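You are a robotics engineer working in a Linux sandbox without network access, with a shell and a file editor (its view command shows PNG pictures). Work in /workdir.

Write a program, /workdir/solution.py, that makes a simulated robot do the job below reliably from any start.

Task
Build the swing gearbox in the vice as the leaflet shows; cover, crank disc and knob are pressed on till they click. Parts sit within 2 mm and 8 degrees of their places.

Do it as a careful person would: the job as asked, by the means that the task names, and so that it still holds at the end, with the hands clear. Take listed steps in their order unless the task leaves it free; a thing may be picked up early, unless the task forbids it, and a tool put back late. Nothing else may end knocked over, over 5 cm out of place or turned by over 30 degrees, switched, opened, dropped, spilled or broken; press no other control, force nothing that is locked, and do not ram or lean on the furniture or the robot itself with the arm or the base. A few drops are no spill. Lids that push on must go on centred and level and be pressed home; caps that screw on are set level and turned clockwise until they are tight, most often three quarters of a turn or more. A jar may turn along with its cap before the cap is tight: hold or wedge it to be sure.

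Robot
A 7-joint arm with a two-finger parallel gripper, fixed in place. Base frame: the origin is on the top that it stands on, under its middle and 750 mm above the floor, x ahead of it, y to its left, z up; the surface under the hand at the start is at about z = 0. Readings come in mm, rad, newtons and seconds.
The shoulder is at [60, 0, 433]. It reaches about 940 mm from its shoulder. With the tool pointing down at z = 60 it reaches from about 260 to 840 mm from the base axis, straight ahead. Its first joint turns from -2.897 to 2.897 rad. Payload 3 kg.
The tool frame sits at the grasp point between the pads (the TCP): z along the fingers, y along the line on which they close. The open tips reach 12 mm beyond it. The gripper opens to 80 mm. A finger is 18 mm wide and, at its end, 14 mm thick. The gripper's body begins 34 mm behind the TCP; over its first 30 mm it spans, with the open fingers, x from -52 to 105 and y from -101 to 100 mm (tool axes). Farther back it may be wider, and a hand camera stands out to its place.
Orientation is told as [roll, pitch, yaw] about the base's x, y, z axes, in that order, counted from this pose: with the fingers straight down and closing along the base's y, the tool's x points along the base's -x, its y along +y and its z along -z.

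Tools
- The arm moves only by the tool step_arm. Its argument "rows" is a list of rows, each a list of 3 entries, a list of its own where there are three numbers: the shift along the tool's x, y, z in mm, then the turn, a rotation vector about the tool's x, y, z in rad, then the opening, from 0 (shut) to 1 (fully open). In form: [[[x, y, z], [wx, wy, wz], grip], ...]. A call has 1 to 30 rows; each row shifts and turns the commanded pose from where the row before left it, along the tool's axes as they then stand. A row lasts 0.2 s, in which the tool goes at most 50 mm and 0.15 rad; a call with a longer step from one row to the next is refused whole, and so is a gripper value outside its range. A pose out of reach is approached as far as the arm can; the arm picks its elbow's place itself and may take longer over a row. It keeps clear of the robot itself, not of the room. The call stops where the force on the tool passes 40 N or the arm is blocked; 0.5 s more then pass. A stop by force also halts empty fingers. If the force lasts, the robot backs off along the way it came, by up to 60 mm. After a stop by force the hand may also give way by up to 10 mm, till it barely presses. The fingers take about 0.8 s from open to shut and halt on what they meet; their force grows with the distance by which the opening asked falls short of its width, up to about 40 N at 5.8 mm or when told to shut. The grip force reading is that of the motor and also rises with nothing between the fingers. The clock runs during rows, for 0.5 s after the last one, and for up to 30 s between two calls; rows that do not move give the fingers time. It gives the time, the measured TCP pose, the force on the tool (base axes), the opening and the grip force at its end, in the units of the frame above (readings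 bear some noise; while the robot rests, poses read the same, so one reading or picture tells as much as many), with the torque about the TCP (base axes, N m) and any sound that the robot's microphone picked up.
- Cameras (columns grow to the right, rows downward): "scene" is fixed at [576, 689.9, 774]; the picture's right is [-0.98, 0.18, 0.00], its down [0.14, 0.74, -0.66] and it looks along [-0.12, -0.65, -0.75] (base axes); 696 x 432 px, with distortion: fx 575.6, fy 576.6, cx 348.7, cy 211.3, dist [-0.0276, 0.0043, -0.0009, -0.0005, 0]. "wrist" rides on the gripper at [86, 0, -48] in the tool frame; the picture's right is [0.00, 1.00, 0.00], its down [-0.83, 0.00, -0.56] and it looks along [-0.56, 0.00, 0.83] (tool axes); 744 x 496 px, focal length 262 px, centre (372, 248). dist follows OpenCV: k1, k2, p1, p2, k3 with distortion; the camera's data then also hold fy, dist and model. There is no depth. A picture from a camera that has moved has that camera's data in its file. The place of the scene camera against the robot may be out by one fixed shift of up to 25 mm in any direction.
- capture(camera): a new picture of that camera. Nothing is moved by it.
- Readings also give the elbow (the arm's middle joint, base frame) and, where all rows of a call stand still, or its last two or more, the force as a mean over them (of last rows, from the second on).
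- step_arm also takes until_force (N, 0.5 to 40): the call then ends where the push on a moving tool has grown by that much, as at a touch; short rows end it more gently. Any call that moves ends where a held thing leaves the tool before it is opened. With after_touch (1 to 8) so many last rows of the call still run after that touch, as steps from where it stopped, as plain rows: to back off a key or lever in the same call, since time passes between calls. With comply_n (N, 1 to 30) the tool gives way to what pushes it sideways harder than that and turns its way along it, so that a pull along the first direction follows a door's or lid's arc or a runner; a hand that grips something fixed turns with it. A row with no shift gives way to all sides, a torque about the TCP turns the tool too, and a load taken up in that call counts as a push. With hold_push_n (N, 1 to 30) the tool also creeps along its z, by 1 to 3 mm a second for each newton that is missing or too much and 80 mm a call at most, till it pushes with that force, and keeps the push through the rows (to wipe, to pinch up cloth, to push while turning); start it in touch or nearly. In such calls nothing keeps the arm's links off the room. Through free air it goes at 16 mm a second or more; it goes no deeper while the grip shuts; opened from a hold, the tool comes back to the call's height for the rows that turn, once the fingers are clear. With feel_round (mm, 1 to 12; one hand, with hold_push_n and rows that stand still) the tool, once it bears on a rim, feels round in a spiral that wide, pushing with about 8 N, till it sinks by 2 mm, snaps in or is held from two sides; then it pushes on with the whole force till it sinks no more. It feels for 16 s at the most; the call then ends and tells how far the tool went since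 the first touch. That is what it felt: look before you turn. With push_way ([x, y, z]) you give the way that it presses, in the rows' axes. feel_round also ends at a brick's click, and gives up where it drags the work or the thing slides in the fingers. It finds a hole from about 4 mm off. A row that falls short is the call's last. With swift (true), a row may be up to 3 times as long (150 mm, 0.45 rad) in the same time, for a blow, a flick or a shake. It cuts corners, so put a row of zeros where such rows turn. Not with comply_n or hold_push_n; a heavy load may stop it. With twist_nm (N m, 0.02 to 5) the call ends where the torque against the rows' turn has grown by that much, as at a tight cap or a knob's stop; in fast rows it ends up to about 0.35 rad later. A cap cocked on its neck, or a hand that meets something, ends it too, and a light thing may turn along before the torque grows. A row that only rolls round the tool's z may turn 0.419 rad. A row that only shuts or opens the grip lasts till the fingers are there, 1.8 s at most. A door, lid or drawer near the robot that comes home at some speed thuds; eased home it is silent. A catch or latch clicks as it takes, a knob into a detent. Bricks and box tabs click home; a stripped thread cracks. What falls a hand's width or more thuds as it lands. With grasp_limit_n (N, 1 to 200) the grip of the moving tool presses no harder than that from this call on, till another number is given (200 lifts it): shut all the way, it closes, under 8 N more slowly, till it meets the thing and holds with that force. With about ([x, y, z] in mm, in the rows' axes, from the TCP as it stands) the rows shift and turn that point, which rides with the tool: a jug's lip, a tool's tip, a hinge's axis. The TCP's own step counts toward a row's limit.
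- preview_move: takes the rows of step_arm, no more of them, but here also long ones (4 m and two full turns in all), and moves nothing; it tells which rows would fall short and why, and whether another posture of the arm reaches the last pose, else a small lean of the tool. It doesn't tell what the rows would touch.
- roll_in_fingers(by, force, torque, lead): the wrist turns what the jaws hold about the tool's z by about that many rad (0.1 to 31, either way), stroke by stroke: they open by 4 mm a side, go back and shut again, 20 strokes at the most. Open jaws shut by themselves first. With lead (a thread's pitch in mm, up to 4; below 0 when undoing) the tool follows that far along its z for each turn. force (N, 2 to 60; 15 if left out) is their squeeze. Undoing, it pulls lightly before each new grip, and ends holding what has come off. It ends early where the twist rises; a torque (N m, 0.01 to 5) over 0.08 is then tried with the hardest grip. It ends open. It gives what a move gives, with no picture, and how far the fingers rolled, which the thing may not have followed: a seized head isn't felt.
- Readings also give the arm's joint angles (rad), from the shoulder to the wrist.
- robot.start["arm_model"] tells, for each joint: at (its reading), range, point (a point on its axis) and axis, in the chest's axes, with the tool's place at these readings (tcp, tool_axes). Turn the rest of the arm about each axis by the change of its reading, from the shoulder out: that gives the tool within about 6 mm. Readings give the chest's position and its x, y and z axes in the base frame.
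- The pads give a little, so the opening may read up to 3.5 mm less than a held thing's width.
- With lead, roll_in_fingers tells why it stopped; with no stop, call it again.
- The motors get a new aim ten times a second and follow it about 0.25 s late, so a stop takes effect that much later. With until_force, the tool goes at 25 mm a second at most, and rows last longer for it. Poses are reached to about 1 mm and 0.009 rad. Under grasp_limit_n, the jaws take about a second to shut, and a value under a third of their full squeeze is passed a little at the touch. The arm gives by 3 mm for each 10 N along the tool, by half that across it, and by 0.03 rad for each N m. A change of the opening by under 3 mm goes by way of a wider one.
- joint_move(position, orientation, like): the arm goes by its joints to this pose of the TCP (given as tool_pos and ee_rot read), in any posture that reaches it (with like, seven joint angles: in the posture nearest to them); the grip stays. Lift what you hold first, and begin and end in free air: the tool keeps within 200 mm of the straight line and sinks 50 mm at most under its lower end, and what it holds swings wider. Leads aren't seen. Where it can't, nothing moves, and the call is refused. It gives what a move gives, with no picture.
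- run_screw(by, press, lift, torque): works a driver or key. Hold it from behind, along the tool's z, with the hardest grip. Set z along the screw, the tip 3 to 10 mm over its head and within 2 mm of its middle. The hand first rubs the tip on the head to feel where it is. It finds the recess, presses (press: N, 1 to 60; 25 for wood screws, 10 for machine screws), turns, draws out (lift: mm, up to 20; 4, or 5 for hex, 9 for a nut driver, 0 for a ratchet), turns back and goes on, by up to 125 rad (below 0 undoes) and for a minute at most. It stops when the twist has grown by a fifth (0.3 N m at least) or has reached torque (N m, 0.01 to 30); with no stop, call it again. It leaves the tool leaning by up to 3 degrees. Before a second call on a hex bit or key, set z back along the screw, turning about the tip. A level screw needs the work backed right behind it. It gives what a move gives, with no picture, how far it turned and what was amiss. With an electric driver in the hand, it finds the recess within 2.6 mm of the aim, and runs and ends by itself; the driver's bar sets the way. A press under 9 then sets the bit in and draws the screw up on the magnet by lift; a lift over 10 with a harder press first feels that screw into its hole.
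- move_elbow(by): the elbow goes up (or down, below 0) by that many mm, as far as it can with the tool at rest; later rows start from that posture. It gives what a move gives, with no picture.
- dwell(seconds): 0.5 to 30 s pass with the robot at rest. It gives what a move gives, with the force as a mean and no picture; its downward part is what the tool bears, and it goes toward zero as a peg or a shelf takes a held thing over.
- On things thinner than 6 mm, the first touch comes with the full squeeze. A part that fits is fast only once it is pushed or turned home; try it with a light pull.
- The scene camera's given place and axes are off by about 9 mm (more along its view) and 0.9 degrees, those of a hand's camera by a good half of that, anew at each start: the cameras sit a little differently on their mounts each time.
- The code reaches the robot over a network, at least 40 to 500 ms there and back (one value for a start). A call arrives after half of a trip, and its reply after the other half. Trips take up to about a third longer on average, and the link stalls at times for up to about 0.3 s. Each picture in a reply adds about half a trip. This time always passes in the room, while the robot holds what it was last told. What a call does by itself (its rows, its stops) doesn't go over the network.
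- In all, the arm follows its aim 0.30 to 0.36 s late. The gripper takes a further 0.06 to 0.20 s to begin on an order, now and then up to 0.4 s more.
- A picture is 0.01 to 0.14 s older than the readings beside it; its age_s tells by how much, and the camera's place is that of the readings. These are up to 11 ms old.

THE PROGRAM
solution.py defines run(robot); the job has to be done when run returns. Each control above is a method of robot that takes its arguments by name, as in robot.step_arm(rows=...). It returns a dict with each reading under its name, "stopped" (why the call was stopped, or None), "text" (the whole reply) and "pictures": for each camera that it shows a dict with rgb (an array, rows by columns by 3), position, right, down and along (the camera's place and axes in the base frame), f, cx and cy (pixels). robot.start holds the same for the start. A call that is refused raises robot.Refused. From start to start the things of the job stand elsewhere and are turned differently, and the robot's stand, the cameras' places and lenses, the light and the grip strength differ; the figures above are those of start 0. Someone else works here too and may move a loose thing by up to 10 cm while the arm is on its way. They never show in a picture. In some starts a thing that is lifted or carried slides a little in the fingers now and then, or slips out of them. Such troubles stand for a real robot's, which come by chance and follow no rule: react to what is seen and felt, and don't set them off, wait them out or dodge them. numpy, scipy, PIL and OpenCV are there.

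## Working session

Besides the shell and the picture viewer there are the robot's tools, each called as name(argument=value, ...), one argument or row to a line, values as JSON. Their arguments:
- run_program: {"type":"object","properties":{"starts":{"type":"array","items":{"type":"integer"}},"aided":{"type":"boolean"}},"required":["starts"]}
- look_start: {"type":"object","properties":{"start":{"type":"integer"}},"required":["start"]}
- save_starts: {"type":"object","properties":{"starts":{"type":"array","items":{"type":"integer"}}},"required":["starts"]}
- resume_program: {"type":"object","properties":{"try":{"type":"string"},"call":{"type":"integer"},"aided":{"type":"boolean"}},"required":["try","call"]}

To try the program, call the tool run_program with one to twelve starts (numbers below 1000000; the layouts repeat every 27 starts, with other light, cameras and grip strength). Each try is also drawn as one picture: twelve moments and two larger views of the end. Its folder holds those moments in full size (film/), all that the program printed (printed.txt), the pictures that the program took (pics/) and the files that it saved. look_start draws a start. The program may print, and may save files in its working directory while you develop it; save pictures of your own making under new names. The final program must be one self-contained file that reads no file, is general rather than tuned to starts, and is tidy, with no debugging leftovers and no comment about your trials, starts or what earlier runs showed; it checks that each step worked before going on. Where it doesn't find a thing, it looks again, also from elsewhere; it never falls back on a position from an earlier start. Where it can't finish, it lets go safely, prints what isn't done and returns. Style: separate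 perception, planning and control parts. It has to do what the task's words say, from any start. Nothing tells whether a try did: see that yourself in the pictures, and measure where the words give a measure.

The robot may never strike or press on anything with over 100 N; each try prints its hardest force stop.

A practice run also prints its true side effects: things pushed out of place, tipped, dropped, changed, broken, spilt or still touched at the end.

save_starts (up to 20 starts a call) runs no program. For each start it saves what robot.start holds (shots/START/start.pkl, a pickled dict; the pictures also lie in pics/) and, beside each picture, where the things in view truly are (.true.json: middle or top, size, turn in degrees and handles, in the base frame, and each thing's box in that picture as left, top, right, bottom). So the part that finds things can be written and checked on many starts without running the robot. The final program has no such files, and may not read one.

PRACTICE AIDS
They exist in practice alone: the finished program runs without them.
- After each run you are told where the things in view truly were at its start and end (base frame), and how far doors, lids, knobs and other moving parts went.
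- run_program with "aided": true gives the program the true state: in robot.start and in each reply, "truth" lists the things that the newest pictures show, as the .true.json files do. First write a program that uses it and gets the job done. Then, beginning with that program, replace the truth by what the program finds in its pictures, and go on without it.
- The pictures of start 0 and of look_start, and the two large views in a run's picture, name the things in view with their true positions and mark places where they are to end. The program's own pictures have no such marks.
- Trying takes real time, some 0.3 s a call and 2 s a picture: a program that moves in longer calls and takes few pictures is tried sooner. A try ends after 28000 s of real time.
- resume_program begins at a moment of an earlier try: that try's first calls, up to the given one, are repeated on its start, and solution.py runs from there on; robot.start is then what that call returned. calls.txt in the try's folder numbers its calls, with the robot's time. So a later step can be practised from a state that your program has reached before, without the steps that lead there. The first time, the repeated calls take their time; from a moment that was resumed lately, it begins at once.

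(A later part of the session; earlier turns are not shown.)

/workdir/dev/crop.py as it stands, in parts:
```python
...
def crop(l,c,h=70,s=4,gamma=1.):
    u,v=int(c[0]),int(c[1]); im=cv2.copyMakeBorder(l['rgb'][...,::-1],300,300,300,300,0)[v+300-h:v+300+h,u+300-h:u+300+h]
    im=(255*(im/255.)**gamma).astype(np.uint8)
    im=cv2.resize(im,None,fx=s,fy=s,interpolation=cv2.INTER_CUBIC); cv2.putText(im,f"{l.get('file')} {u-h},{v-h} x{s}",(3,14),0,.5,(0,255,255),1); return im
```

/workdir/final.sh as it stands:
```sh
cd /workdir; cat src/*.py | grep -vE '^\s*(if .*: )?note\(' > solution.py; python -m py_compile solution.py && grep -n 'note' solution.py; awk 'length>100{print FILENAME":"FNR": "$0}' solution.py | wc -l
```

```bash
cd /workdir && sh final.sh && wc -l solution.py && diff solution.py dev/final_052.py; grep -n "note(\|truth\|open(" solution.py | head
```

```text
0
2063 solution.py
1375,1376d1374
<                     part_pose = pose @ turn(z=spin - end)
<                     keeps_its_turn = abs(yaw_of(inv(vice.pose) @ part_pose)) < 5
1378c1376,1377
<                              - 0.2 * abs(joints[6] - end_joints[6]) + 0.5 * keeps_its_turn)
---
>                              - 0.2 * abs(joints[6] - end_joints[6]))
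>                     part_pose = pose @ turn(z=spin - end)
1965c1964
<             self.arm.settle(self.tool_at(part.let_go, offset / 2 - (1.3, 0)))
---
>             self.arm.settle(self.tool_at(part.let_go, offset - (0.8, 0)))
```

run_program(
  starts=[172,173,174,175,176,177,178,179,180,181,182,183],
)

```text
start 172: the program ran to its end; ended at 483 s after 263 calls; force stops 0; side effects: none; picture: runs/060_start172/film.png
truly, at the start (base frame, mm): thrust washer middle [335.0, 210.0, 20.0], turned 0.0 degrees; crank gear middle [362.0, 149.0, 27.0], turned -123.0 degrees; clutch shaft middle [335.0, 270.0, 42.0], turned 0.0 degrees; worm wheel middle [275.0, 285.0, 20.0], turned 0.0 degrees; clutch spring middle [335.0, 325.0, 20.0], turned 0.0 degrees; gearbox cover middle [595.0, 305.0, 21.0], turned 0.0 degrees; crank disc middle [537.0, 387.0, 8.0], turned 0.0 degrees; pull knob middle [681.0, 285.0, 11.0], turned -90.0 degrees; gearbox housing middle [458.0, 265.0, 35.0], turned 0.0 degrees; gearbox tray middle [450.0, 265.0, 11.0], turned 0.0 degrees; gearbox leaflet middle [522.0, 537.0, 133.0], turned -5.0 degrees
truly, at the end (base frame, mm): gearbox cover middle [450.0, 265.0, 67.0], turned 0.0 degrees; crank disc middle [461.0, 265.0, 76.0], turned 2.0 degrees; pull knob middle [437.0, 265.0, 90.0], turned -89.0 degrees; gearbox housing middle [458.0, 265.0, 35.0], turned 0.0 degrees; gearbox tray middle [450.0, 265.0, 11.0], turned 0.0 degrees; gearbox leaflet middle [522.0, 537.0, 133.0], turned -5.0 degrees
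The gearbox is built.

start 173: the program ran to its end; ended at 471 s after 267 calls; force stops 0; side effects: none; picture: runs/060_start173/film.png
truly, at the start (base frame, mm): thrust washer middle [583.0, 286.0, 20.0], turned -135.0 degrees; crank gear middle [651.0, 53.0, 21.0], turned -125.0 degrees; clutch shaft middle [626.0, 244.0, 42.0], turned -135.0 degrees; worm wheel middle [679.0, 276.0, 20.0], turned -135.0 degrees; clutch spring middle [665.0, 205.0, 20.0], turned -135.0 degrees; gearbox cover middle [467.0, 35.0, 21.0], turned -135.0 degrees; crank disc middle [429.0, 239.0, 6.0], turned 141.0 degrees; pull knob middle [369.0, 33.0, 24.0], turned 151.0 degrees; gearbox leaflet middle [754.0, -65.0, 133.0], turned -134.0 degrees; gearbox housing middle [535.0, 160.0, 35.0], turned -135.0 degrees; blue work shorts middle [272.0, -209.0, 29.0], its own corners (two of the hem, then the upper outer ends) [[216.0, -217.0, 2.0], [291.0, -278.0, 1.0], [291.0, -285.0, 35.0], [211.0, -271.0, 1.0]], the middle of its top edge [343.0, -263.0, 55.0], 24% lying open; gearbox tray middle [541.0, 166.0, 11.0], turned -135.0 degrees
truly, at the end (base frame, mm): clutch shaft middle [549.0, 175.0, 60.0], turned -135.0 degrees; gearbox cover middle [540.0, 165.0, 67.0], turned -134.0 degrees; crank disc middle [532.0, 158.0, 76.0], turned -136.0 degrees; pull knob middle [549.0, 175.0, 90.0], turned 147.0 degrees; gearbox housing middle [534.0, 159.0, 35.0], turned -135.0 degrees; gearbox tray middle [541.0, 166.0, 11.0], turned -135.0 degrees; gearbox leaflet middle [754.0, -65.0, 133.0], turned -134.0 degrees
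The gearbox is built.

start 174: the program ran to its end; ended at 403 s after 258 calls; force stops 0; side effects: none; picture: runs/060_start174/film.png
truly, at the start (base frame, mm): thrust washer middle [335.0, 210.0, 20.0], turned 0.0 degrees; crank gear middle [468.0, 112.0, 21.0], turned 116.0 degrees; clutch shaft middle [335.0, 270.0, 42.0], turned 0.0 degrees; worm wheel middle [275.0, 285.0, 20.0], turned 0.0 degrees; clutch spring middle [335.0, 325.0, 20.0], turned 0.0 degrees; gearbox cover middle [595.0, 305.0, 21.0], turned 0.0 degrees; crank disc middle [570.0, 114.0, 8.0], turned 82.0 degrees; pull knob middle [485.0, 379.0, 11.0], turned 142.0 degrees; gearbox housing middle [458.0, 265.0, 35.0], turned 0.0 degrees; gearbox tray middle [450.0, 265.0, 11.0], turned 0.0 degrees; gearbox leaflet middle [507.0, 537.0, 133.0], turned 2.0 degrees
truly, at the end (base frame, mm): clutch shaft middle [437.0, 265.0, 60.0], turned 0.0 degrees; gearbox cover middle [450.0, 265.0, 67.0], turned 0.0 degrees; crank disc middle [461.0, 265.0, 76.0], turned 2.0 degrees; pull knob middle [437.0, 265.0, 90.0], turned 142.0 degrees; gearbox housing middle [458.0, 265.0, 35.0], turned 0.0 degrees; gearbox tray middle [450.0, 265.0, 11.0], turned 0.0 degrees; gearbox leaflet middle [507.0, 537.0, 133.0], turned 2.0 degrees
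crank gear: it is no longer where it was.
The gearbox is built.

start 175: the program ran to its end; ended at 475 s after 304 calls; force stops 0; side effects: none; picture: runs/060_start175/film.png
truly, at the start (base frame, mm): thrust washer middle [335.0, 210.0, 20.0], turned 0.0 degrees; crank gear middle [378.0, 198.0, 29.0], turned 1.0 degrees; clutch shaft middle [335.0, 270.0, 42.0], turned 0.0 degrees; worm wheel middle [275.0, 285.0, 20.0], turned 0.0 degrees; clutch spring middle [335.0, 325.0, 20.0], turned 0.0 degrees; gearbox cover middle [595.0, 305.0, 21.0], turned 0.0 degrees; crank disc middle [517.0, 352.0, 19.0], turned 144.0 degrees; pull knob middle [465.0, 189.0, 19.0], turned 32.0 degrees; gearbox housing middle [458.0, 265.0, 35.0], turned 0.0 degrees
truly, at the end (base frame, mm): clutch shaft middle [437.0, 265.0, 60.0], turned 0.0 degrees; gearbox cover middle [450.0, 265.0, 67.0], turned 0.0 degrees; crank disc middle [461.0, 265.0, 76.0], turned 0.0 degrees; pull knob middle [437.0, 265.0, 90.0], turned 30.0 degrees; gearbox housing middle [458.0, 265.0, 35.0], turned 0.0 degrees; gearbox tray middle [450.0, 265.0, 11.0], turned 0.0 degrees; gearbox leaflet middle [510.0, 555.0, 133.0], turned 2.0 degrees
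crank disc: it is no longer where it was.
The gearbox is built.

start 176: the program ran to its end; ended at 403 s after 263 calls; force stops 0; side effects: none; picture: runs/060_start176/film.png
truly, at the start (base frame, mm): thrust washer middle [335.0, 210.0, 20.0], turned 0.0 degrees; crank gear middle [486.0, 144.0, 21.0], turned -61.0 degrees; clutch shaft middle [335.0, 270.0, 42.0], turned 0.0 degrees; worm wheel middle [275.0, 285.0, 20.0], turned 0.0 degrees; clutch spring middle [335.0, 325.0, 20.0], turned 0.0 degrees; gearbox cover middle [595.0, 305.0, 21.0], turned 0.0 degrees; crank disc middle [556.0, 121.0, 8.0], turned 176.0 degrees; pull knob middle [437.0, 362.0, 24.0], turned -91.0 degrees; gearbox housing middle [458.0, 265.0, 35.0], turned 0.0 degrees; gearbox tray middle [450.0, 265.0, 11.0], turned 0.0 degrees; gearbox leaflet middle [559.0, 545.0, 133.0], turned -7.0 degrees
truly, at the end (base frame, mm): clutch shaft middle [437.0, 265.0, 60.0], turned 0.0 degrees; gearbox cover middle [450.0, 265.0, 67.0], turned 0.0 degrees; crank disc middle [461.0, 265.0, 76.0], turned 1.0 degrees; pull knob middle [437.0, 265.0, 90.0], turned -91.0 degrees; gearbox housing middle [458.0, 265.0, 35.0], turned 0.0 degrees; gearbox tray middle [450.0, 265.0, 11.0], turned 0.0 degrees; gearbox leaflet middle [559.0, 545.0, 133.0], turned -7.0 degrees
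worm wheel: the held thing left the tool.
The gearbox is built.

start 177: the program ran to its end; ended at 421 s after 256 calls; force stops 0; side effects: none; picture: runs/060_start177/film.png
truly, at the start (base frame, mm): thrust washer middle [513.0, 216.0, 20.0], turned -135.0 degrees; crank gear middle [556.0, 66.0, 31.0], turned -103.0 degrees; clutch shaft middle [555.0, 173.0, 42.0], turned -135.0 degrees; worm wheel middle [608.0, 205.0, 20.0], turned -135.0 degrees; clutch spring middle [594.0, 134.0, 20.0], turned -135.0 degrees; gearbox cover middle [396.0, -35.0, 21.0], turned -135.0 degrees; crank disc middle [652.0, 174.0, 16.0], turned -112.0 degrees; pull knob middle [349.0, 31.0, 19.0], turned 136.0 degrees; gearbox housing middle [465.0, 90.0, 35.0], turned -135.0 degrees; gearbox tray middle [470.0, 95.0, 11.0], turned -135.0 degrees
truly, at the end (base frame, mm): gearbox cover middle [469.0, 94.0, 67.0], turned -135.0 degrees; pull knob middle [478.0, 103.0, 90.0], turned 165.0 degrees; gearbox housing middle [463.0, 88.0, 35.0], turned -135.0 degrees; gearbox tray middle [470.0, 95.0, 11.0], turned -135.0 degrees; gearbox leaflet middle [695.0, -117.0, 133.0], turned -136.0 degrees
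The gearbox is built.

start 178: the program ran to its end; ended at 392 s after 247 calls; force stops 0; side effects: none; picture: runs/060_start178/film.png
truly, at the start (base frame, mm): thrust washer middle [385.0, -88.0, 20.0], turned -45.0 degrees; crank gear middle [555.0, 6.0, 21.0], turned -19.0 degrees; clutch shaft middle [428.0, -46.0, 42.0], turned -45.0 degrees; worm wheel middle [396.0, 7.0, 20.0], turned -45.0 degrees; clutch spring middle [467.0, -7.0, 20.0], turned -45.0 degrees; gearbox cover middle [636.0, -205.0, 21.0], turned -45.0 degrees; crank disc middle [504.0, -254.0, 19.0], turned -57.0 degrees; pull knob middle [436.0, -158.0, 19.0], turned 10.0 degrees; gearbox housing middle [511.0, -136.0, 35.0], turned -45.0 degrees; gearbox tray middle [506.0, -131.0, 11.0], turned -45.0 degrees; gearbox leaflet middle [729.0, 63.0, 133.0], turned -42.0 degrees
truly, at the end (base frame, mm): clutch shaft middle [497.0, -121.0, 60.0], turned -45.0 degrees; gearbox cover middle [506.0, -131.0, 67.0], turned -45.0 degrees; crank disc middle [514.0, -139.0, 76.0], turned -43.0 degrees; pull knob middle [497.0, -121.0, 90.0], turned 15.0 degrees; gearbox housing middle [511.0, -136.0, 35.0], turned -45.0 degrees; gearbox tray middle [506.0, -131.0, 11.0], turned -45.0 degrees; gearbox leaflet middle [729.0, 63.0, 133.0], turned -42.0 degrees
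The gearbox is built.

start 179: the program ran to its end; ended at 380 s after 251 calls; force stops 0; side effects: none; picture: runs/060_start179/film.png
truly, at the start (base frame, mm): thrust washer middle [335.0, 210.0, 20.0], turned 0.0 degrees; crank gear middle [476.0, 340.0, 31.0], turned 133.0 degrees; clutch shaft middle [335.0, 270.0, 42.0], turned 0.0 degrees; worm wheel middle [275.0, 285.0, 20.0], turned 0.0 degrees; clutch spring middle [335.0, 325.0, 20.0], turned 0.0 degrees; gearbox cover middle [595.0, 305.0, 21.0], turned 0.0 degrees; crank disc middle [328.0, 396.0, 8.0], turned 148.0 degrees; pull knob middle [495.0, 152.0, 11.0], turned -33.0 degrees; gearbox housing middle [458.0, 265.0, 35.0], turned 0.0 degrees; gearbox leaflet middle [477.0, 558.0, 133.0], turned -2.0 degrees; gearbox tray middle [450.0, 265.0, 11.0], turned 0.0 degrees
truly, at the end (base frame, mm): clutch shaft middle [437.0, 265.0, 60.0], turned 0.0 degrees; gearbox cover middle [450.0, 265.0, 67.0], turned 0.0 degrees; crank disc middle [461.0, 265.0, 76.0], turned 1.0 degrees; pull knob middle [437.0, 265.0, 90.0], turned -29.0 degrees; gearbox housing middle [458.0, 265.0, 35.0], turned 0.0 degrees; gearbox tray middle [450.0, 265.0, 11.0], turned 0.0 degrees; gearbox leaflet middle [477.0, 558.0, 133.0], turned -2.0 degrees
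The gearbox is built.

start 180: the program ran to its end; ended at 404 s after 255 calls; force stops 0; side effects: none; picture: runs/060_start180/film.png
truly, at the start (base frame, mm): thrust washer middle [335.0, 210.0, 20.0], turned 0.0 degrees; crank gear middle [430.0, 386.0, 26.0], turned -172.0 degrees; clutch shaft middle [335.0, 270.0, 42.0], turned 0.0 degrees; worm wheel middle [275.0, 285.0, 20.0], turned 0.0 degrees; clutch spring middle [335.0, 325.0, 20.0], turned 0.0 degrees; gearbox cover middle [595.0, 305.0, 21.0], turned 0.0 degrees; crank disc middle [665.0, 322.0, 21.0], turned -177.0 degrees; pull knob middle [388.0, 203.0, 19.0], turned -116.0 degrees; gearbox housing middle [458.0, 265.0, 35.0], turned 0.0 degrees; gearbox tray middle [450.0, 265.0, 11.0], turned 0.0 degrees; gearbox leaflet middle [508.0, 567.0, 133.0], turned -4.0 degrees
truly, at the end (base frame, mm): clutch shaft middle [437.0, 265.0, 60.0], turned 0.0 degrees; gearbox cover middle [450.0, 265.0, 67.0], turned 0.0 degrees; crank disc middle [461.0, 265.0, 76.0], turned -3.0 degrees; pull knob middle [437.0, 265.0, 90.0], turned -116.0 degrees; gearbox housing middle [458.0, 265.0, 35.0], turned 0.0 degrees; gearbox tray middle [450.0, 265.0, 11.0], turned 0.0 degrees; gearbox leaflet middle [508.0, 567.0, 133.0], turned -4.0 degrees
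The gearbox is built.

start 181: the program ran to its end; ended at 428 s after 282 calls; force stops 0; side effects: none; picture: runs/060_start181/film.png
truly, at the start (base frame, mm): thrust washer middle [335.0, 210.0, 20.0], turned 0.0 degrees; crank gear middle [443.0, 112.0, 21.0], turned -88.0 degrees; clutch shaft middle [335.0, 270.0, 42.0], turned 0.0 degrees; worm wheel middle [275.0, 285.0, 20.0], turned 0.0 degrees; clutch spring middle [335.0, 325.0, 20.0], turned 0.0 degrees; gearbox cover middle [595.0, 305.0, 21.0], turned 0.0 degrees; crank disc middle [690.0, 288.0, 8.0], turned 20.0 degrees; pull knob middle [419.0, 388.0, 11.0], turned -149.0 degrees; gearbox leaflet middle [432.0, 561.0, 133.0], turned 4.0 degrees; gearbox housing middle [458.0, 265.0, 35.0], turned 0.0 degrees; gearbox tray middle [450.0, 265.0, 11.0], turned 0.0 degrees; fan head tray middle [370.0, 510.0, 645.0], turned 0.0 degrees
truly, at the end (base frame, mm): clutch shaft middle [437.0, 265.0, 60.0], turned 0.0 degrees; gearbox cover middle [450.0, 265.0, 67.0], turned 0.0 degrees; crank disc middle [461.0, 265.0, 76.0], turned 0.0 degrees; pull knob middle [437.0, 265.0, 90.0], turned -151.0 degrees; gearbox housing middle [458.0, 265.0, 35.0], turned 0.0 degrees; gearbox tray middle [450.0, 265.0, 11.0], turned 0.0 degrees; gearbox leaflet middle [432.0, 561.0, 133.0], turned 4.0 degrees
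pull knob: it is no longer where it was.
The gearbox is built.

start 182: the program ran to its end; ended at 381 s after 233 calls; force stops 0; side effects: none; picture: runs/060_start182/film.png
truly, at the start (base frame, mm): thrust washer middle [477.0, 180.0, 20.0], turned -135.0 degrees; crank gear middle [600.0, 1.0, 21.0], turned 144.0 degrees; clutch shaft middle [520.0, 138.0, 42.0], turned -135.0 degrees; worm wheel middle [573.0, 170.0, 20.0], turned -135.0 degrees; clutch spring middle [559.0, 99.0, 20.0], turned -135.0 degrees; gearbox cover middle [361.0, -71.0, 21.0], turned -135.0 degrees; crank disc middle [450.0, -26.0, 16.0], turned 177.0 degrees; pull knob middle [491.0, -4.0, 19.0], turned 17.0 degrees; gearbox housing middle [429.0, 54.0, 35.0], turned -135.0 degrees; gearbox tray middle [435.0, 60.0, 11.0], turned -135.0 degrees; gearbox leaflet middle [652.0, -156.0, 133.0], turned -133.0 degrees
truly, at the end (base frame, mm): clutch shaft middle [443.0, 68.0, 60.0], turned -135.0 degrees; gearbox cover middle [434.0, 59.0, 67.0], turned -135.0 degrees; crank disc middle [426.0, 52.0, 76.0], turned -136.0 degrees; pull knob middle [443.0, 68.0, 90.0], turned 21.0 degrees; gearbox housing middle [429.0, 53.0, 35.0], turned -135.0 degrees; gearbox tray middle [435.0, 60.0, 11.0], turned -135.0 degrees; gearbox leaflet middle [652.0, -156.0, 133.0], turned -133.0 degrees
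The gearbox is built.

start 183: the program ran to its end; ended at 421 s after 253 calls; force stops 0; side effects: none; picture: runs/060_start183/film.png
truly, at the start (base frame, mm): thrust washer middle [548.0, 251.0, 20.0], turned -135.0 degrees; crank gear middle [549.0, 37.0, 34.0], turned 9.0 degrees; clutch shaft middle [590.0, 209.0, 42.0], turned -135.0 degrees; worm wheel middle [643.0, 240.0, 20.0], turned -135.0 degrees; clutch spring middle [629.0, 170.0, 20.0], turned -135.0 degrees; gearbox cover middle [431.0, 0.0, 21.0], turned -135.0 degrees; crank disc middle [672.0, 83.0, 8.0], turned 158.0 degrees; pull knob middle [261.0, 56.0, 11.0], turned -172.0 degrees; gearbox housing middle [500.0, 125.0, 35.0], turned -135.0 degrees; gearbox tray middle [506.0, 131.0, 11.0], turned -135.0 degrees; gearbox leaflet middle [674.0, -109.0, 133.0], turned -133.0 degrees
truly, at the end (base frame, mm): gearbox cover middle [506.0, 131.0, 67.0], turned -135.0 degrees; crank disc middle [498.0, 123.0, 76.0], turned -136.0 degrees; pull knob middle [515.0, 140.0, 90.0], turned 92.0 degrees; gearbox housing middle [500.0, 125.0, 35.0], turned -135.0 degrees; gearbox tray middle [506.0, 131.0, 11.0], turned -135.0 degrees; gearbox leaflet middle [674.0, -109.0, 133.0], turned -133.0 degrees
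The gearbox is built.
```

View /workdir/runs/060_start177/film.png

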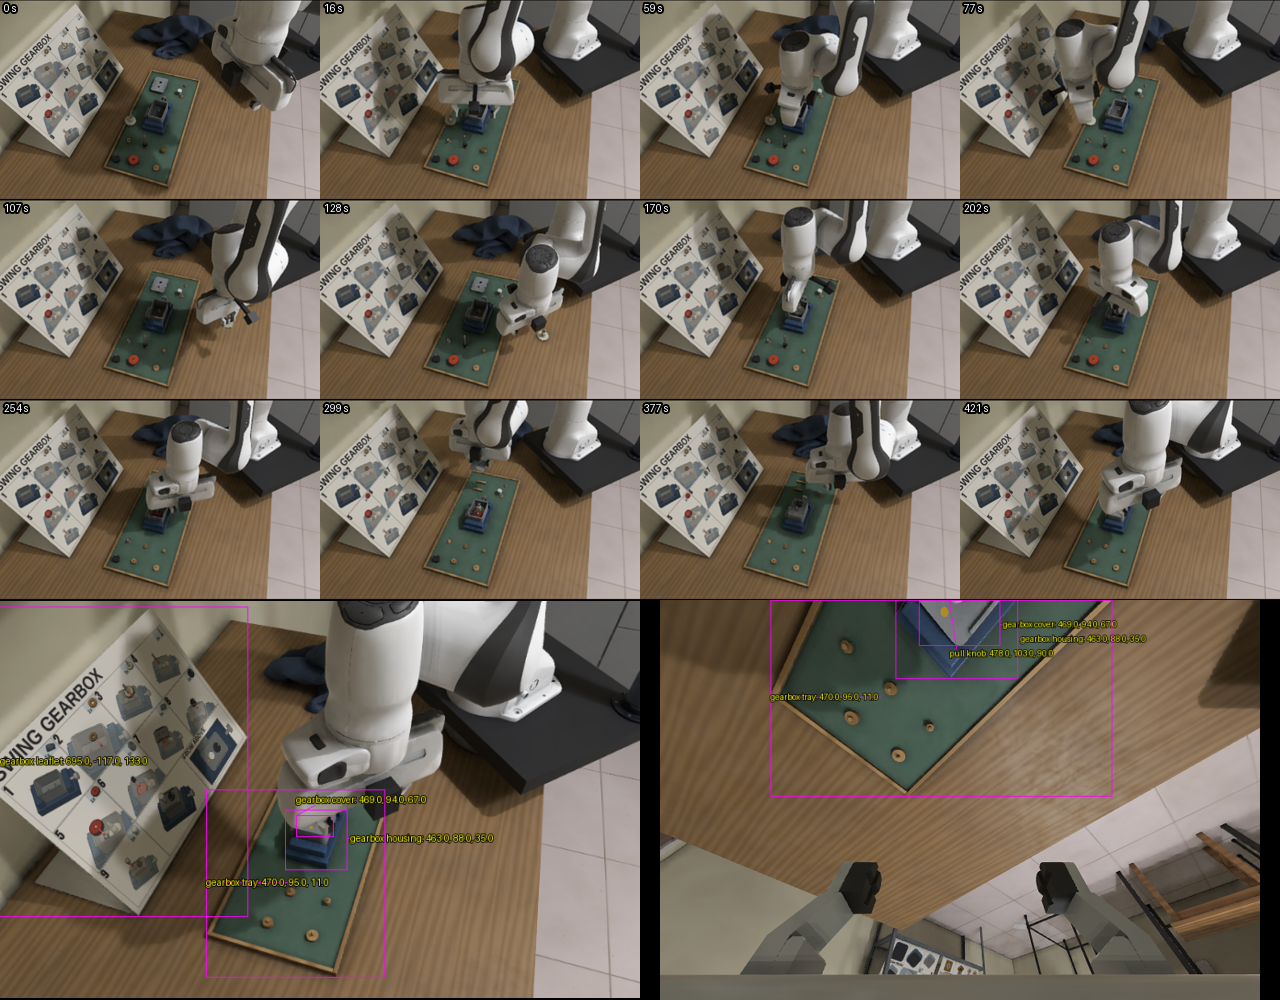

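View /workdir/runs/060_start176/film.png

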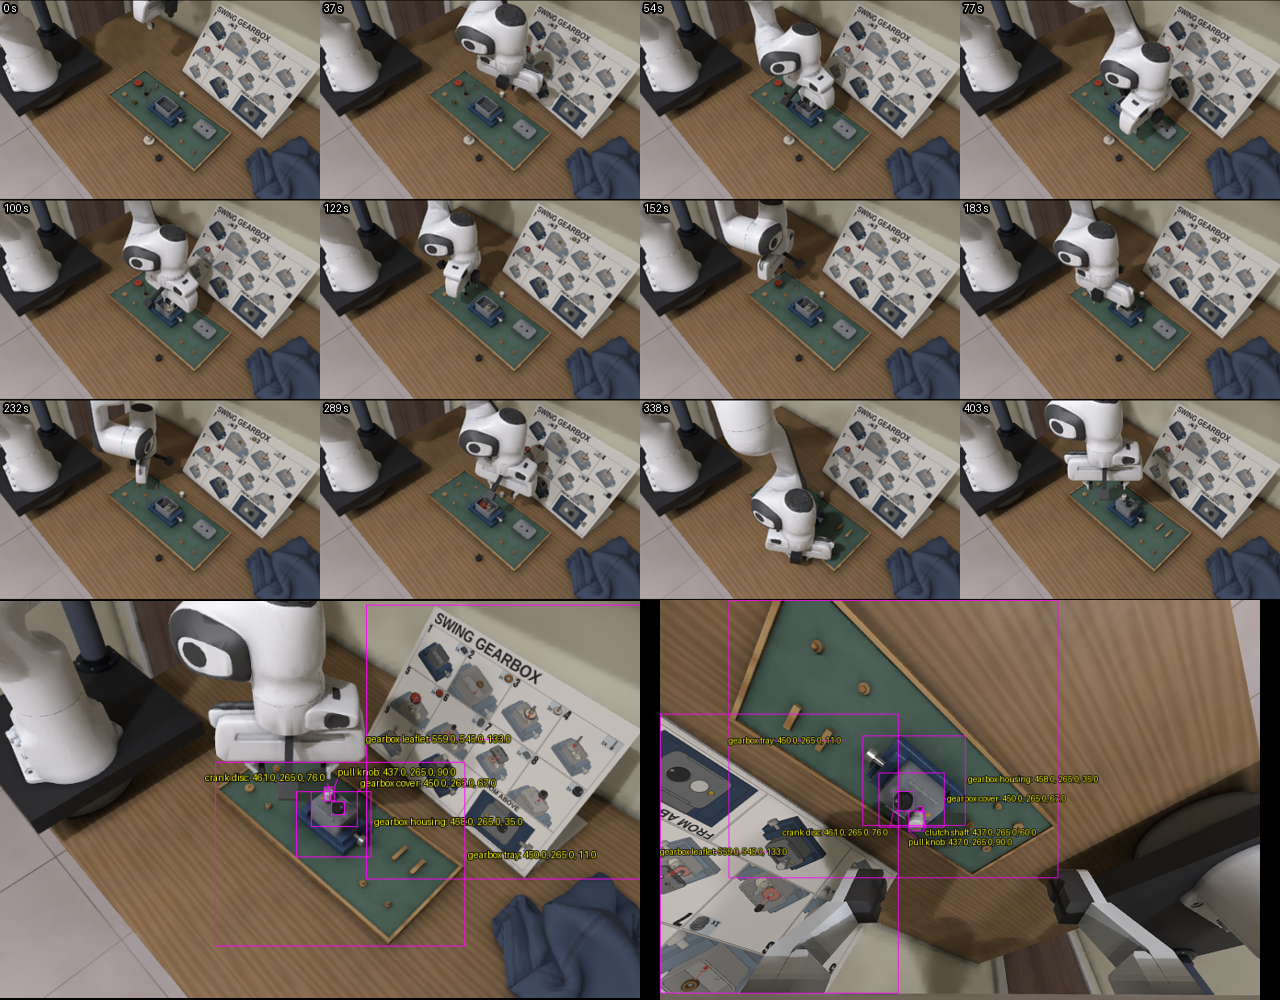

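```bash
cd /workdir && cp solution.py dev/final_060.py && ls runs/060_start177 runs/060_start177/film && ls runs/060_start177/pics | tail -8 && tail -12 runs/060_start177/calls.txt | cut -c1-260; grep -c -i click runs/060_start1*/calls.txt
```

```text
runs/060_start177:
calls.txt
film
film.png
pics
printed.txt
solution.py

runs/060_start177/film:
00_0s.png
01_16s.png
02_59s.png
03_77s.png
04_107s.png
05_128s.png
06_170s.png
07_202s.png
08_254s.png
09_299s.png
10_377s.png
11_421s.png
265_wrist.json
265_wrist.png
278_wrist.json
278_wrist.png
287_wrist.json
287_wrist.png
289_wrist.json
289_wrist.png
244 404.5 s joint_move
245 405.5 s joint_move
246 407.8 s step_arm
247 409.4 s step_arm
248 411.6 s step_arm
249 413.2 s step_arm
250 414.5 s joint_move
251 414.6 s capture
252 416.1 s joint_move
253 416.2 s capture
254 419.1 s step_arm
255 420.7 s joint_move
runs/060_start172/calls.txt:0
runs/060_start173/calls.txt:0
runs/060_start174/calls.txt:0
runs/060_start175/calls.txt:0
runs/060_start176/calls.txt:0
runs/060_start177/calls.txt:0
runs/060_start178/calls.txt:0
runs/060_start179/calls.txt:0
runs/060_start180/calls.txt:0
runs/060_start181/calls.txt:0
runs/060_start182/calls.txt:0
runs/060_start183/calls.txt:0
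```

```bash
cd /workdir && cat > /tmp/endsheet.py <<'E'
import sys,glob,json,numpy as np
from PIL import Image,ImageDraw
run=sys.argv[1]
ds=sorted(glob.glob(f'runs/{run}_start*'))
W=Image.new('RGB',(4*372,3*330))
for i,d in enumerate(ds):
    p=sorted(glob.glob(d+'/pics/*_wrist.png'))[-1]
    im=Image.open(p).convert('RGB').crop((372-93,248-82,372+93,248+83)).resize((372,330),Image.LANCZOS)
    ImageDraw.Draw(im).text((4,4),d[-3:],fill=(255,255,0))
    W.paste(im,((i%4)*372,(i//4)*330))
W.save(f'/tmp/end_{run}.png')
E
python3 /tmp/endsheet.py 060
```

```text
(no output)
```

View /tmp/end_060.png

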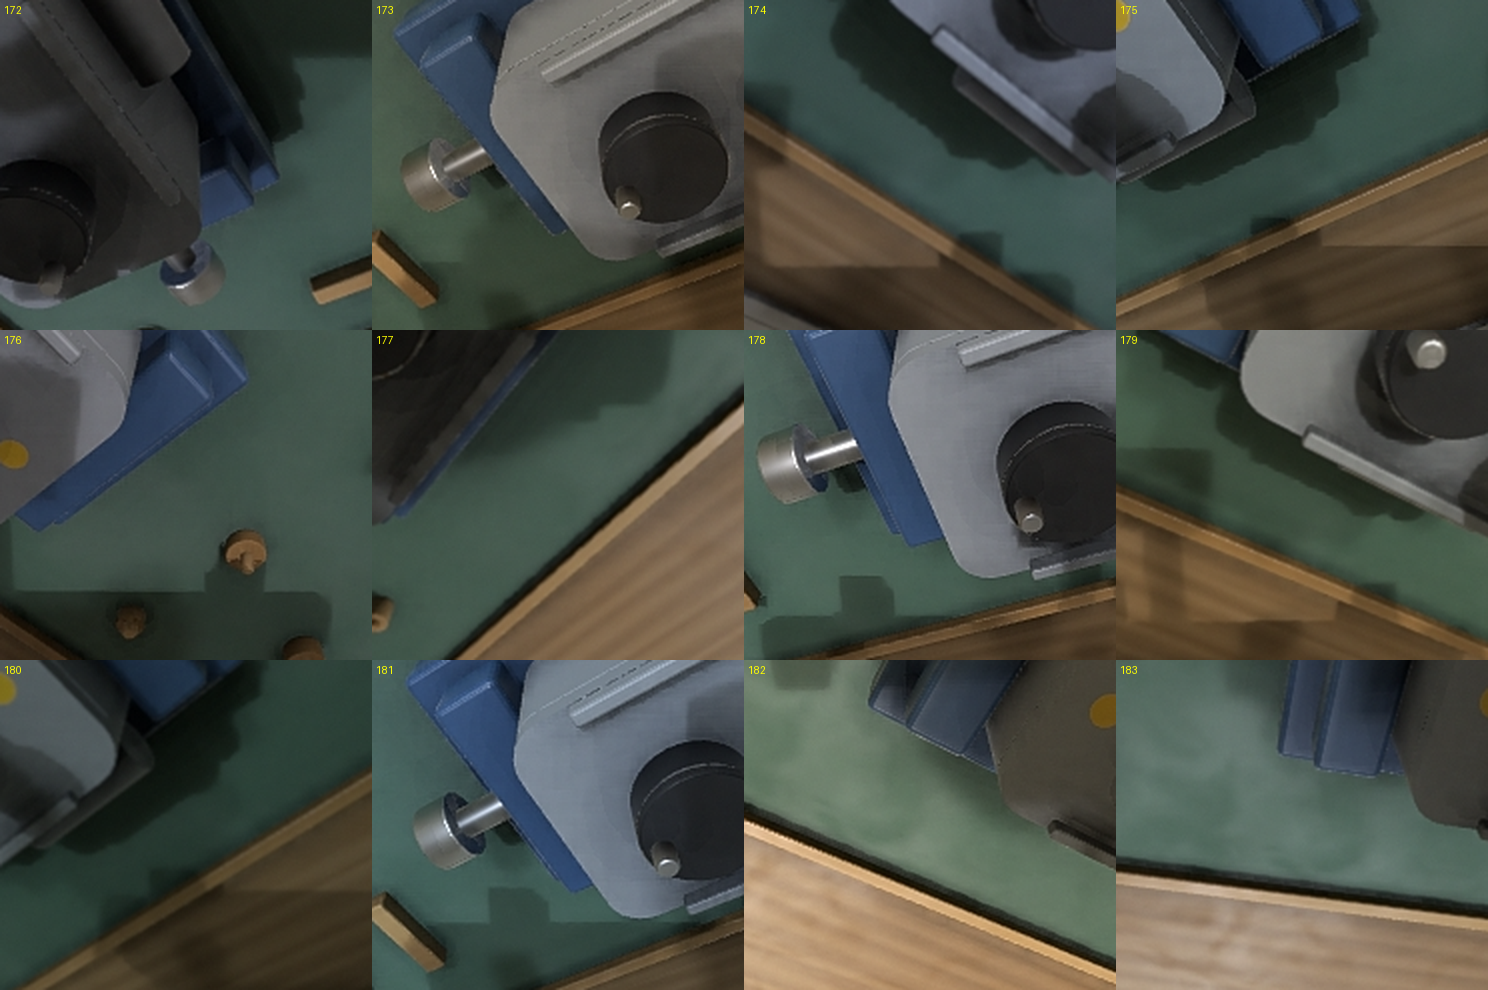

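```bash
cd /workdir && python3 -c "
from PIL import Image
import numpy as np
W=Image.new('RGB',(1488,496))
for i,n in enumerate(['287','289']):
    a=np.asarray(Image.open(f'runs/060_start177/pics/{n}_wrist.png').convert('RGB'))/255.
    W.paste(Image.fromarray((a**0.6*255).astype('uint8')),(744*i,0))
W.save('/tmp/e177.png')"; sed -n 1,400p src/50_job.py
```

```text
# ======================================================================================
# The job
# ======================================================================================

TRIES = 8           # setbacks with one part before the job is given up
EMPTY = 0.8         # fingers shut farther than this hold nothing
SEARCH = [(0, 0)] + [(radius * np.cos(angle), radius * np.sin(angle))
                     for radius, count in ((2, 6), (4, 10))
                     for angle in np.linspace(0, 2 * np.pi, count, endpoint=False)]


class Job:
    """Fits the parts in turn. A step that fails raises Setback, and its part is tried anew."""

    def __init__(self, robot):
        self.arm = Arm(robot)
        self.kinematics = Kinematics(robot.start)
        self.router = self.place = None
        self.part = self.held = None        # what is in the hand, and its pose in the tool's frame
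        self.taken_at = None                # the tool's pose when it was taken

    # ---- Getting about and looking ----

    def go(self, poses, scene=None):
        """Goes by a free way to the first of some poses, in a posture that suits them all."""
        load = carry(self.held, self.part.shape.points) if self.part else np.zeros((0, 3))
        scene = scene or self.place.scene()
        for stop in self.router.route(self.arm.joints, poses, self.arm.opening, load, scene):
            self.swing_to(*stop)

    def swing_to(self, pose, joints):
        """Goes by the joints; in two halves if the way is long or the robot refuses it whole."""
        length = abs(joints - self.arm.joints).max()
        if length < 2.2:
            try:
                return self.arm.jump(pose, joints)
            except Refusal:
                if length < 0.3:
                    return self.arm.slide(pose)
        halfway = (joints + self.arm.joints) / 2
        self.swing_to(self.kinematics.forward(halfway)[0], halfway)
        self.swing_to(pose, joints)

    def open_to(self, opening):
        """Moves the empty fingers, after lifting them over anything that is in their way."""
        arm, scene = self.arm, self.place.scene()
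        sweep = np.linspace(arm.opening, min(opening, FULL_OPENING), 5)
        if np.ptp(sweep) > 1 and min(hand_room(arm.tool, each, scene) for each in sweep) < 6:
            self.rise()
        arm.set_opening(opening)

    def rise(self):
        higher, scene = shift(z=APPROACH) @ self.arm.tool, self.place.scene()
        if self.router.keeps_posture(self.arm.joints, higher, scene):
            self.draw_out(higher)
        elif self.router.strain([higher], scene) < np.inf:
            self.go([higher])
        else:
            self.park()

    def park(self):
        self.go([parking_pose(self.router, self.place.tray, self.arm.tool, self.place.scene())])

    def look(self):
        return self.place.corrected(self.arm.view('wrist'))

    def look_at(self, point, count, part):
        """Views of a point of a part from several sides."""
        self.open_to(FULL_OPENING)
        views = []
        for _ in range(count):
            eyes = [view.eye for view in views]
            pose = viewing_pose(self.router, point, self.arm.tool, eyes, self.place.scene(),
                                self.place.scene(part))
            if pose is not None:
                self.go([pose])
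                views.append(self.look())
        return views

    def survey(self, tray, scene, spread):
        views = []
        for pose in survey_poses(self.router, tray, scene, spread):
            self.go([pose], scene)
            views.append(self.arm.view('wrist'))
        return views

    def resurvey(self, spread):
        place = self.place
        self.open_to(FULL_OPENING)
        return [place.corrected(view) for view in self.survey(place.tray, place.scene(), spread)]

    def get_bearings(self):
        """Finds the tray, surveys the table, calibrates the camera and takes stock of the parts."""
        self.arm.set_opening(FULL_OPENING)
        views = [self.arm.view('scene')]
        for swing in (0, 60, -120):
            if swing:
                self.arm.slide(self.arm.aim @ turn(z=swing))
            views.append(self.arm.view('wrist'))
            if (pose := find_tray(views)) is not None:
                break
        else:
            raise Setback('the tray is not seen')
        way = (pose @ shift(*HUB) - self.arm.tool)[:2, 3]
        way *= 120 / max(norm(way), 120)
        self.arm.slide(shift(*way, 200 - self.arm.tool[2, 3]) @ self.arm.tool)
        views.append(self.arm.view('wrist'))
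        for spread in (0, -0.3, 0.3):
            if (better := find_tray(views[-5:])) is not None:
                pose = better
            tray = Body(TRAY, pose)
            self.router = Router(self.kinematics, tray)
            views = self.survey(tray, cautious_scene(tray), spread)
            try:
                self.place = Workplace(views)
                break
            except Setback as setback:
                print(f'Looking again: {setback}.')
        else:
            raise Setback('the camera could not be calibrated on the tray')
        self.router = Router(self.kinematics, self.place.tray)
        self.place.take_stock(PARTS, [self.place.corrected(view) for view in views])

    def leads(self, part):
        """Points at which a part may be: where it last was, on its trail, where surveys put it."""
        place = self.place
        trail = iter(place.trails.get(part, ()))
        for spread in (0, 0.35, -0.35, None):
            if part in place.poses:
                yield carry(place.poses[part], part.shape.middle)
            yield from itertools.islice(trail, 1)
            if spread is not None:
                place.take_stock([part], self.resurvey(spread))

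    def locate(self, part):
        """Measures a part from close by, after a search if it isn't where it was."""
        for point in self.leads(part):
            for _ in range(3):
                found = self.place.pin_down(part, self.look_at(point, 3, part), point)
                if found is None:
                    break
                if norm(found - point) < 25:
                    self.place.doubtful.discard(part)
                    return
                point = found
        raise Setback('it is nowhere to be seen')

    def inspect(self, part):
        """Tells whether a part is seen on its seat."""
        place = self.place
        top = carry(place.seat(part), (0, 0, part.shape.high[2]))
        for count in (2, 4):
            views = self.look_at(top, count, part)
            place.follow_vice(views)
            if place.sees_seated(part, views):
                return True
        return False

    def review(self, part):
        """Finds the vice anew and checks the step before this part, unless the part hides it."""
        place = self.place
        place.find_vice(self.resurvey(0))
        away = part in place.poses and norm((place.poses[part] - place.vice.pose)[:2, 3]) > 40
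        if place.fitted and away and not self.inspect(place.fitted[-1]):
            place.take_back()

    # ---- Taking a part ----

    def plan_grasp(self, part):
        place = self.place
        pose, scene = place.poses[part], place.scene(part)
        grasp = (fitting_grasp(part, pose, place.vice, self.router, scene)
                 or turning_grasp(part, pose, place.vice, self.router, scene)
                 or freeing_grasp(part, pose, self.router, scene))
        place.doubtful.add(part)
        if grasp: note('grasp', part.name, grasp.for_fitting, tilt_of(place.poses[part]), tilt_of(grasp.tool), grasp.width)
        return grasp

    def shove(self, part):
        """Shoves a part that the fingers cannot get round into the open."""
        arm, place = self.arm, self.place
        stroke = shoving_stroke(part, place.poses[part], self.router, place.scene(part))
        if stroke is None:
            raise Setback('the fingers cannot get at it')
        _, start, _, end, away = stroke
        note('SHOVE', part.name, start, end)
        self.open_to(0)
        self.go(stroke)
        if arm.slide(shift(z=3) @ start, touch=4):
            raise Setback('the fingers met something on the way to it')
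        arm.settle(start)
        arm.slide(end, step=3, touch=3)
        place.poses[part] = end @ inv(start) @ place.poses[part]
        self.draw_out(away @ inv(end) @ arm.aim)

    def approach(self, part, grasp):
        """Brings the open fingers before a part, and checks that a loose one is still there."""
        place, body = self.place, Body(part.shape, self.place.poses[part])
        self.open_to(grasp.opening)
        self.go(way_in(grasp.tool))
        if not (place.is_on_seat(part, body.pose)
                or is_still_there(body, self.look(), place.scene(part))):
            raise Setback('it is no longer where it was')

    def grip(self, part, grasp):
        arm = self.arm
        if arm.slide(grasp.tool @ shift(z=-3), touch=5):
            raise Setback('the fingers met something on the way to it')
        arm.settle(grasp.tool)
        self.held = inv(arm.tool) @ grasp.part_pose
        self.held[1, 3] = (inv(grasp.tool) @ grasp.part_pose)[1, 3]
        arm.set_opening(0, part.squeeze)
        if not -3.5 < arm.opening - grasp.width < 1.5:
            arm.set_opening(max(grasp.opening, arm.opening + 5))
            raise Setback('the fingers did not close on it as expected')
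        self.part, self.taken_at = part, arm.tool
        del self.place.poses[part]

    def draw_out(self, pose):
        """Draws the hand straight out; if something holds it back, the fingers leave that."""
        arm, start = self.arm, self.arm.tool
        if arm.slide(pose, touch=8) or norm(arm.force) > 8:
            arm.slide(start, step=5)
            if self.part:
                self.let_go(5)
            else:
                arm.set_opening(arm.opening - 4)
            raise Setback('something holds the hand back')

    def lift(self):
        self.draw_out(shift(z=APPROACH) @ self.arm.aim)
        if self.arm.opening < EMPTY:
            raise Setback('it slipped out of the fingers')

    def retreat(self):
        self.draw_out(self.arm.aim @ shift(z=-APPROACH))

    def let_go(self, by):
        arm, width, pose = self.arm, self.arm.opening, self.arm.tool @ self.held
        if not arm.set_opening(width + by) and arm.opening > width - 1.5:
            raise Setback('the fingers cannot open')
        self.place.poses[self.part] = pose
        self.part = None

    def set_down(self):
        """Leaves the held part on the table, as nearly upright as it can be."""
        place, part = self.place, self.part
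        tool = free_spot(part, self.held, place.tray, self.router, place.scene())
        self.go(way_in(tool)[::-1])
        if self.arm.slide(shift(z=8) @ tool, touch=4):
            place.obstacles.append(Body(LUMP, shift(*tool[:2, 3])))
            raise Setback('something is in the way of setting it down')
        self.arm.slide(tool, step=3, touch=3)
        self.let_go(9)
        place.poses[part] = at_rest(Body(part.shape, place.poses[part]), place.tray.pose[2, 3])
        self.retreat()

    def stand_up(self, part):
        """Sets the held part down. If it is then on its side, it is caught before it rolls off."""
        place = self.place
        self.lift()
        self.set_down()
        how = part, place.poses[part], place.vice, self.router, place.scene(part)
        if tilt_of(place.poses[part]) > 45 and (grasp := turning_grasp(*how, level=True)):
            self.open_to(grasp.width + 40)
            self.go(way_in(grasp.tool))
            self.grip(part, grasp)
            self.lift()
            self.set_down()

    def fetch(self, part):
        """Ends with a part in the grasp for fitting, after standing it upright if need be."""
        for _ in range(6):
            if grasp := self.plan_grasp(part):
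                self.router.tried.append(grasp.tool)
                self.approach(part, grasp)
                self.grip(part, grasp)
                if grasp.for_fitting:
                    return
                self.stand_up(part)
            else:
                self.shove(part)
            self.locate(part)
        raise Setback('it does not come to stand upright')

    # ---- Fitting a part ----

    def tool_at(self, height, offset):
        """The tool's pose that has the held part at a height, and that far off its seat's axis."""
        return fitting_pose(self.part, self.place.vice, height, offset) @ inv(self.held)

    def held_at(self):
        """The height of the held part in the vice's frame, and its offset from its seat's axis."""
        foot = (inv(self.place.vice.pose) @ self.arm.tool @ self.held)[:3, 3]
        return foot[2], foot[:2] - self.part.seat[:2]

    def bring(self, part):
        """Carries the held part over its seat, and checks the vice and the hold from there."""
        place = self.place
        self.lift()
        self.go([self.tool_at(height, (0, 0)) for height in (part.hover, part.lowest)])
        view = self.look()
        body = Body(part.shape, view.tool @ self.held)
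        if not place.sees_vice(view, [body]):
            raise Setback('the vice is no longer where it was')
        place.follow_vice([view], [body])
        sag = sag_of(body, view, place.scene(), part.shape.high[2] - part.tips)
        self.held = inv(view.tool) @ shift(z=-sag) @ body.pose

    def thread(self, entry):
        """Feels the held part onto the top of a pin or shaft at this height."""
        arm, below = self.arm, entry - 3
        if arm.slide(self.tool_at(entry + 5, (0, 0)), touch=6):
            raise Setback('it met something above its place')
        for offset in SEARCH:
            arm.settle(self.tool_at(entry + 2, offset))
            for _ in range(2):
                arm.jump(self.tool_at(below, offset))
                height, offset = self.held_at()
                note('thread', height - below, offset, arm.force)
                if height < below + 1.2:
                    return
            arm.jump(self.tool_at(entry + 2, offset))
        raise Setback('it does not slip on')

    def lower(self, part):
        """Takes a threaded part down as far as the hand can follow it."""
        _, offset = self.held_at()
        if part.lean:
            self.arm.settle(self.tool_at(part.let_go, offset / 2 - (1.3, 0)))
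        elif part.let_go:
            self.arm.slide(self.tool_at(part.let_go, offset / 2), touch=6)
        else:
            self.arm.slide(self.tool_at(part.seat[2] - 6, offset), step=2, touch=5)
        note('seat', self.held_at()[0] - part.lowest, self.held_at()[1])
        if self.held_at()[0] > part.lowest + 5:
            raise Setback('it does not go down')

    def press(self, part):
        """Presses a threaded part down till it clicks."""
        _, offset = self.held_at()
        for force in (12, 25):
            self.arm.slide(self.tool_at(part.seat[2] - force / 2, offset), step=2, touch=force)
            note('seat', self.held_at()[0] - part.lowest, self.held_at()[1])
            if self.arm.heard('snap'):
                return
            if self.held_at()[0] < part.seat[2] - 3:
                raise Setback('it went down past its place')
        if not self.arm.is_held_down():
            raise Setback('it does not click')

    def fit(self, part):
        arm, place = self.arm, self.place
        if part in place.doubtful:
            self.locate(part)
        if part.clicks or not place.is_on_seat(part, place.poses[part]):
            self.fetch(part)
            height, offset = self.held_at()
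            if norm(offset) > 5 or height > part.entries[-1] - 2:
                self.bring(part)
                for entry in part.entries:
                    self.thread(entry)
            (self.press if part.clicks else self.lower)(part)
            self.let_go(4.5 if part.lean else 7)
            if part.lean:
                arm.jump(nudged(arm.aim, place.vice.pose, (-2, 0, 3, 0, 0, 0)))
            place.poses[part] = place.seat(part)
            self.retreat()
            if not self.inspect(part):
                raise Setback('it is not seen in its place')
        place.fitted.append(part)

    # ---- The whole ----

    def clear_hand(self):
        """Gets the hand free and empty."""
        arm, place = self.arm, self.place
        if arm.tool[2, 3] < CRUISE - 20:
            self.rise()
        if self.part and arm.opening < EMPTY:
            place.lose(self.part, self.taken_at, arm.tool)
            self.part = None
        if self.part:
            self.set_down()

    def build(self):
        self.get_bearings()
        place, setbacks, troubled = self.place, Counter(), False
        while len(place.fitted) < len(PARTS):
            part = PARTS[len(place.fitted)]
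            try:
                if troubled:
                    self.clear_hand()
                    self.review(part)
                    troubled = False
                else:
                    self.fit(part)
            except Setback as setback:
                note('SETBACK', part.name, setback)
                print(f'{part.name}: {setback}.')
```

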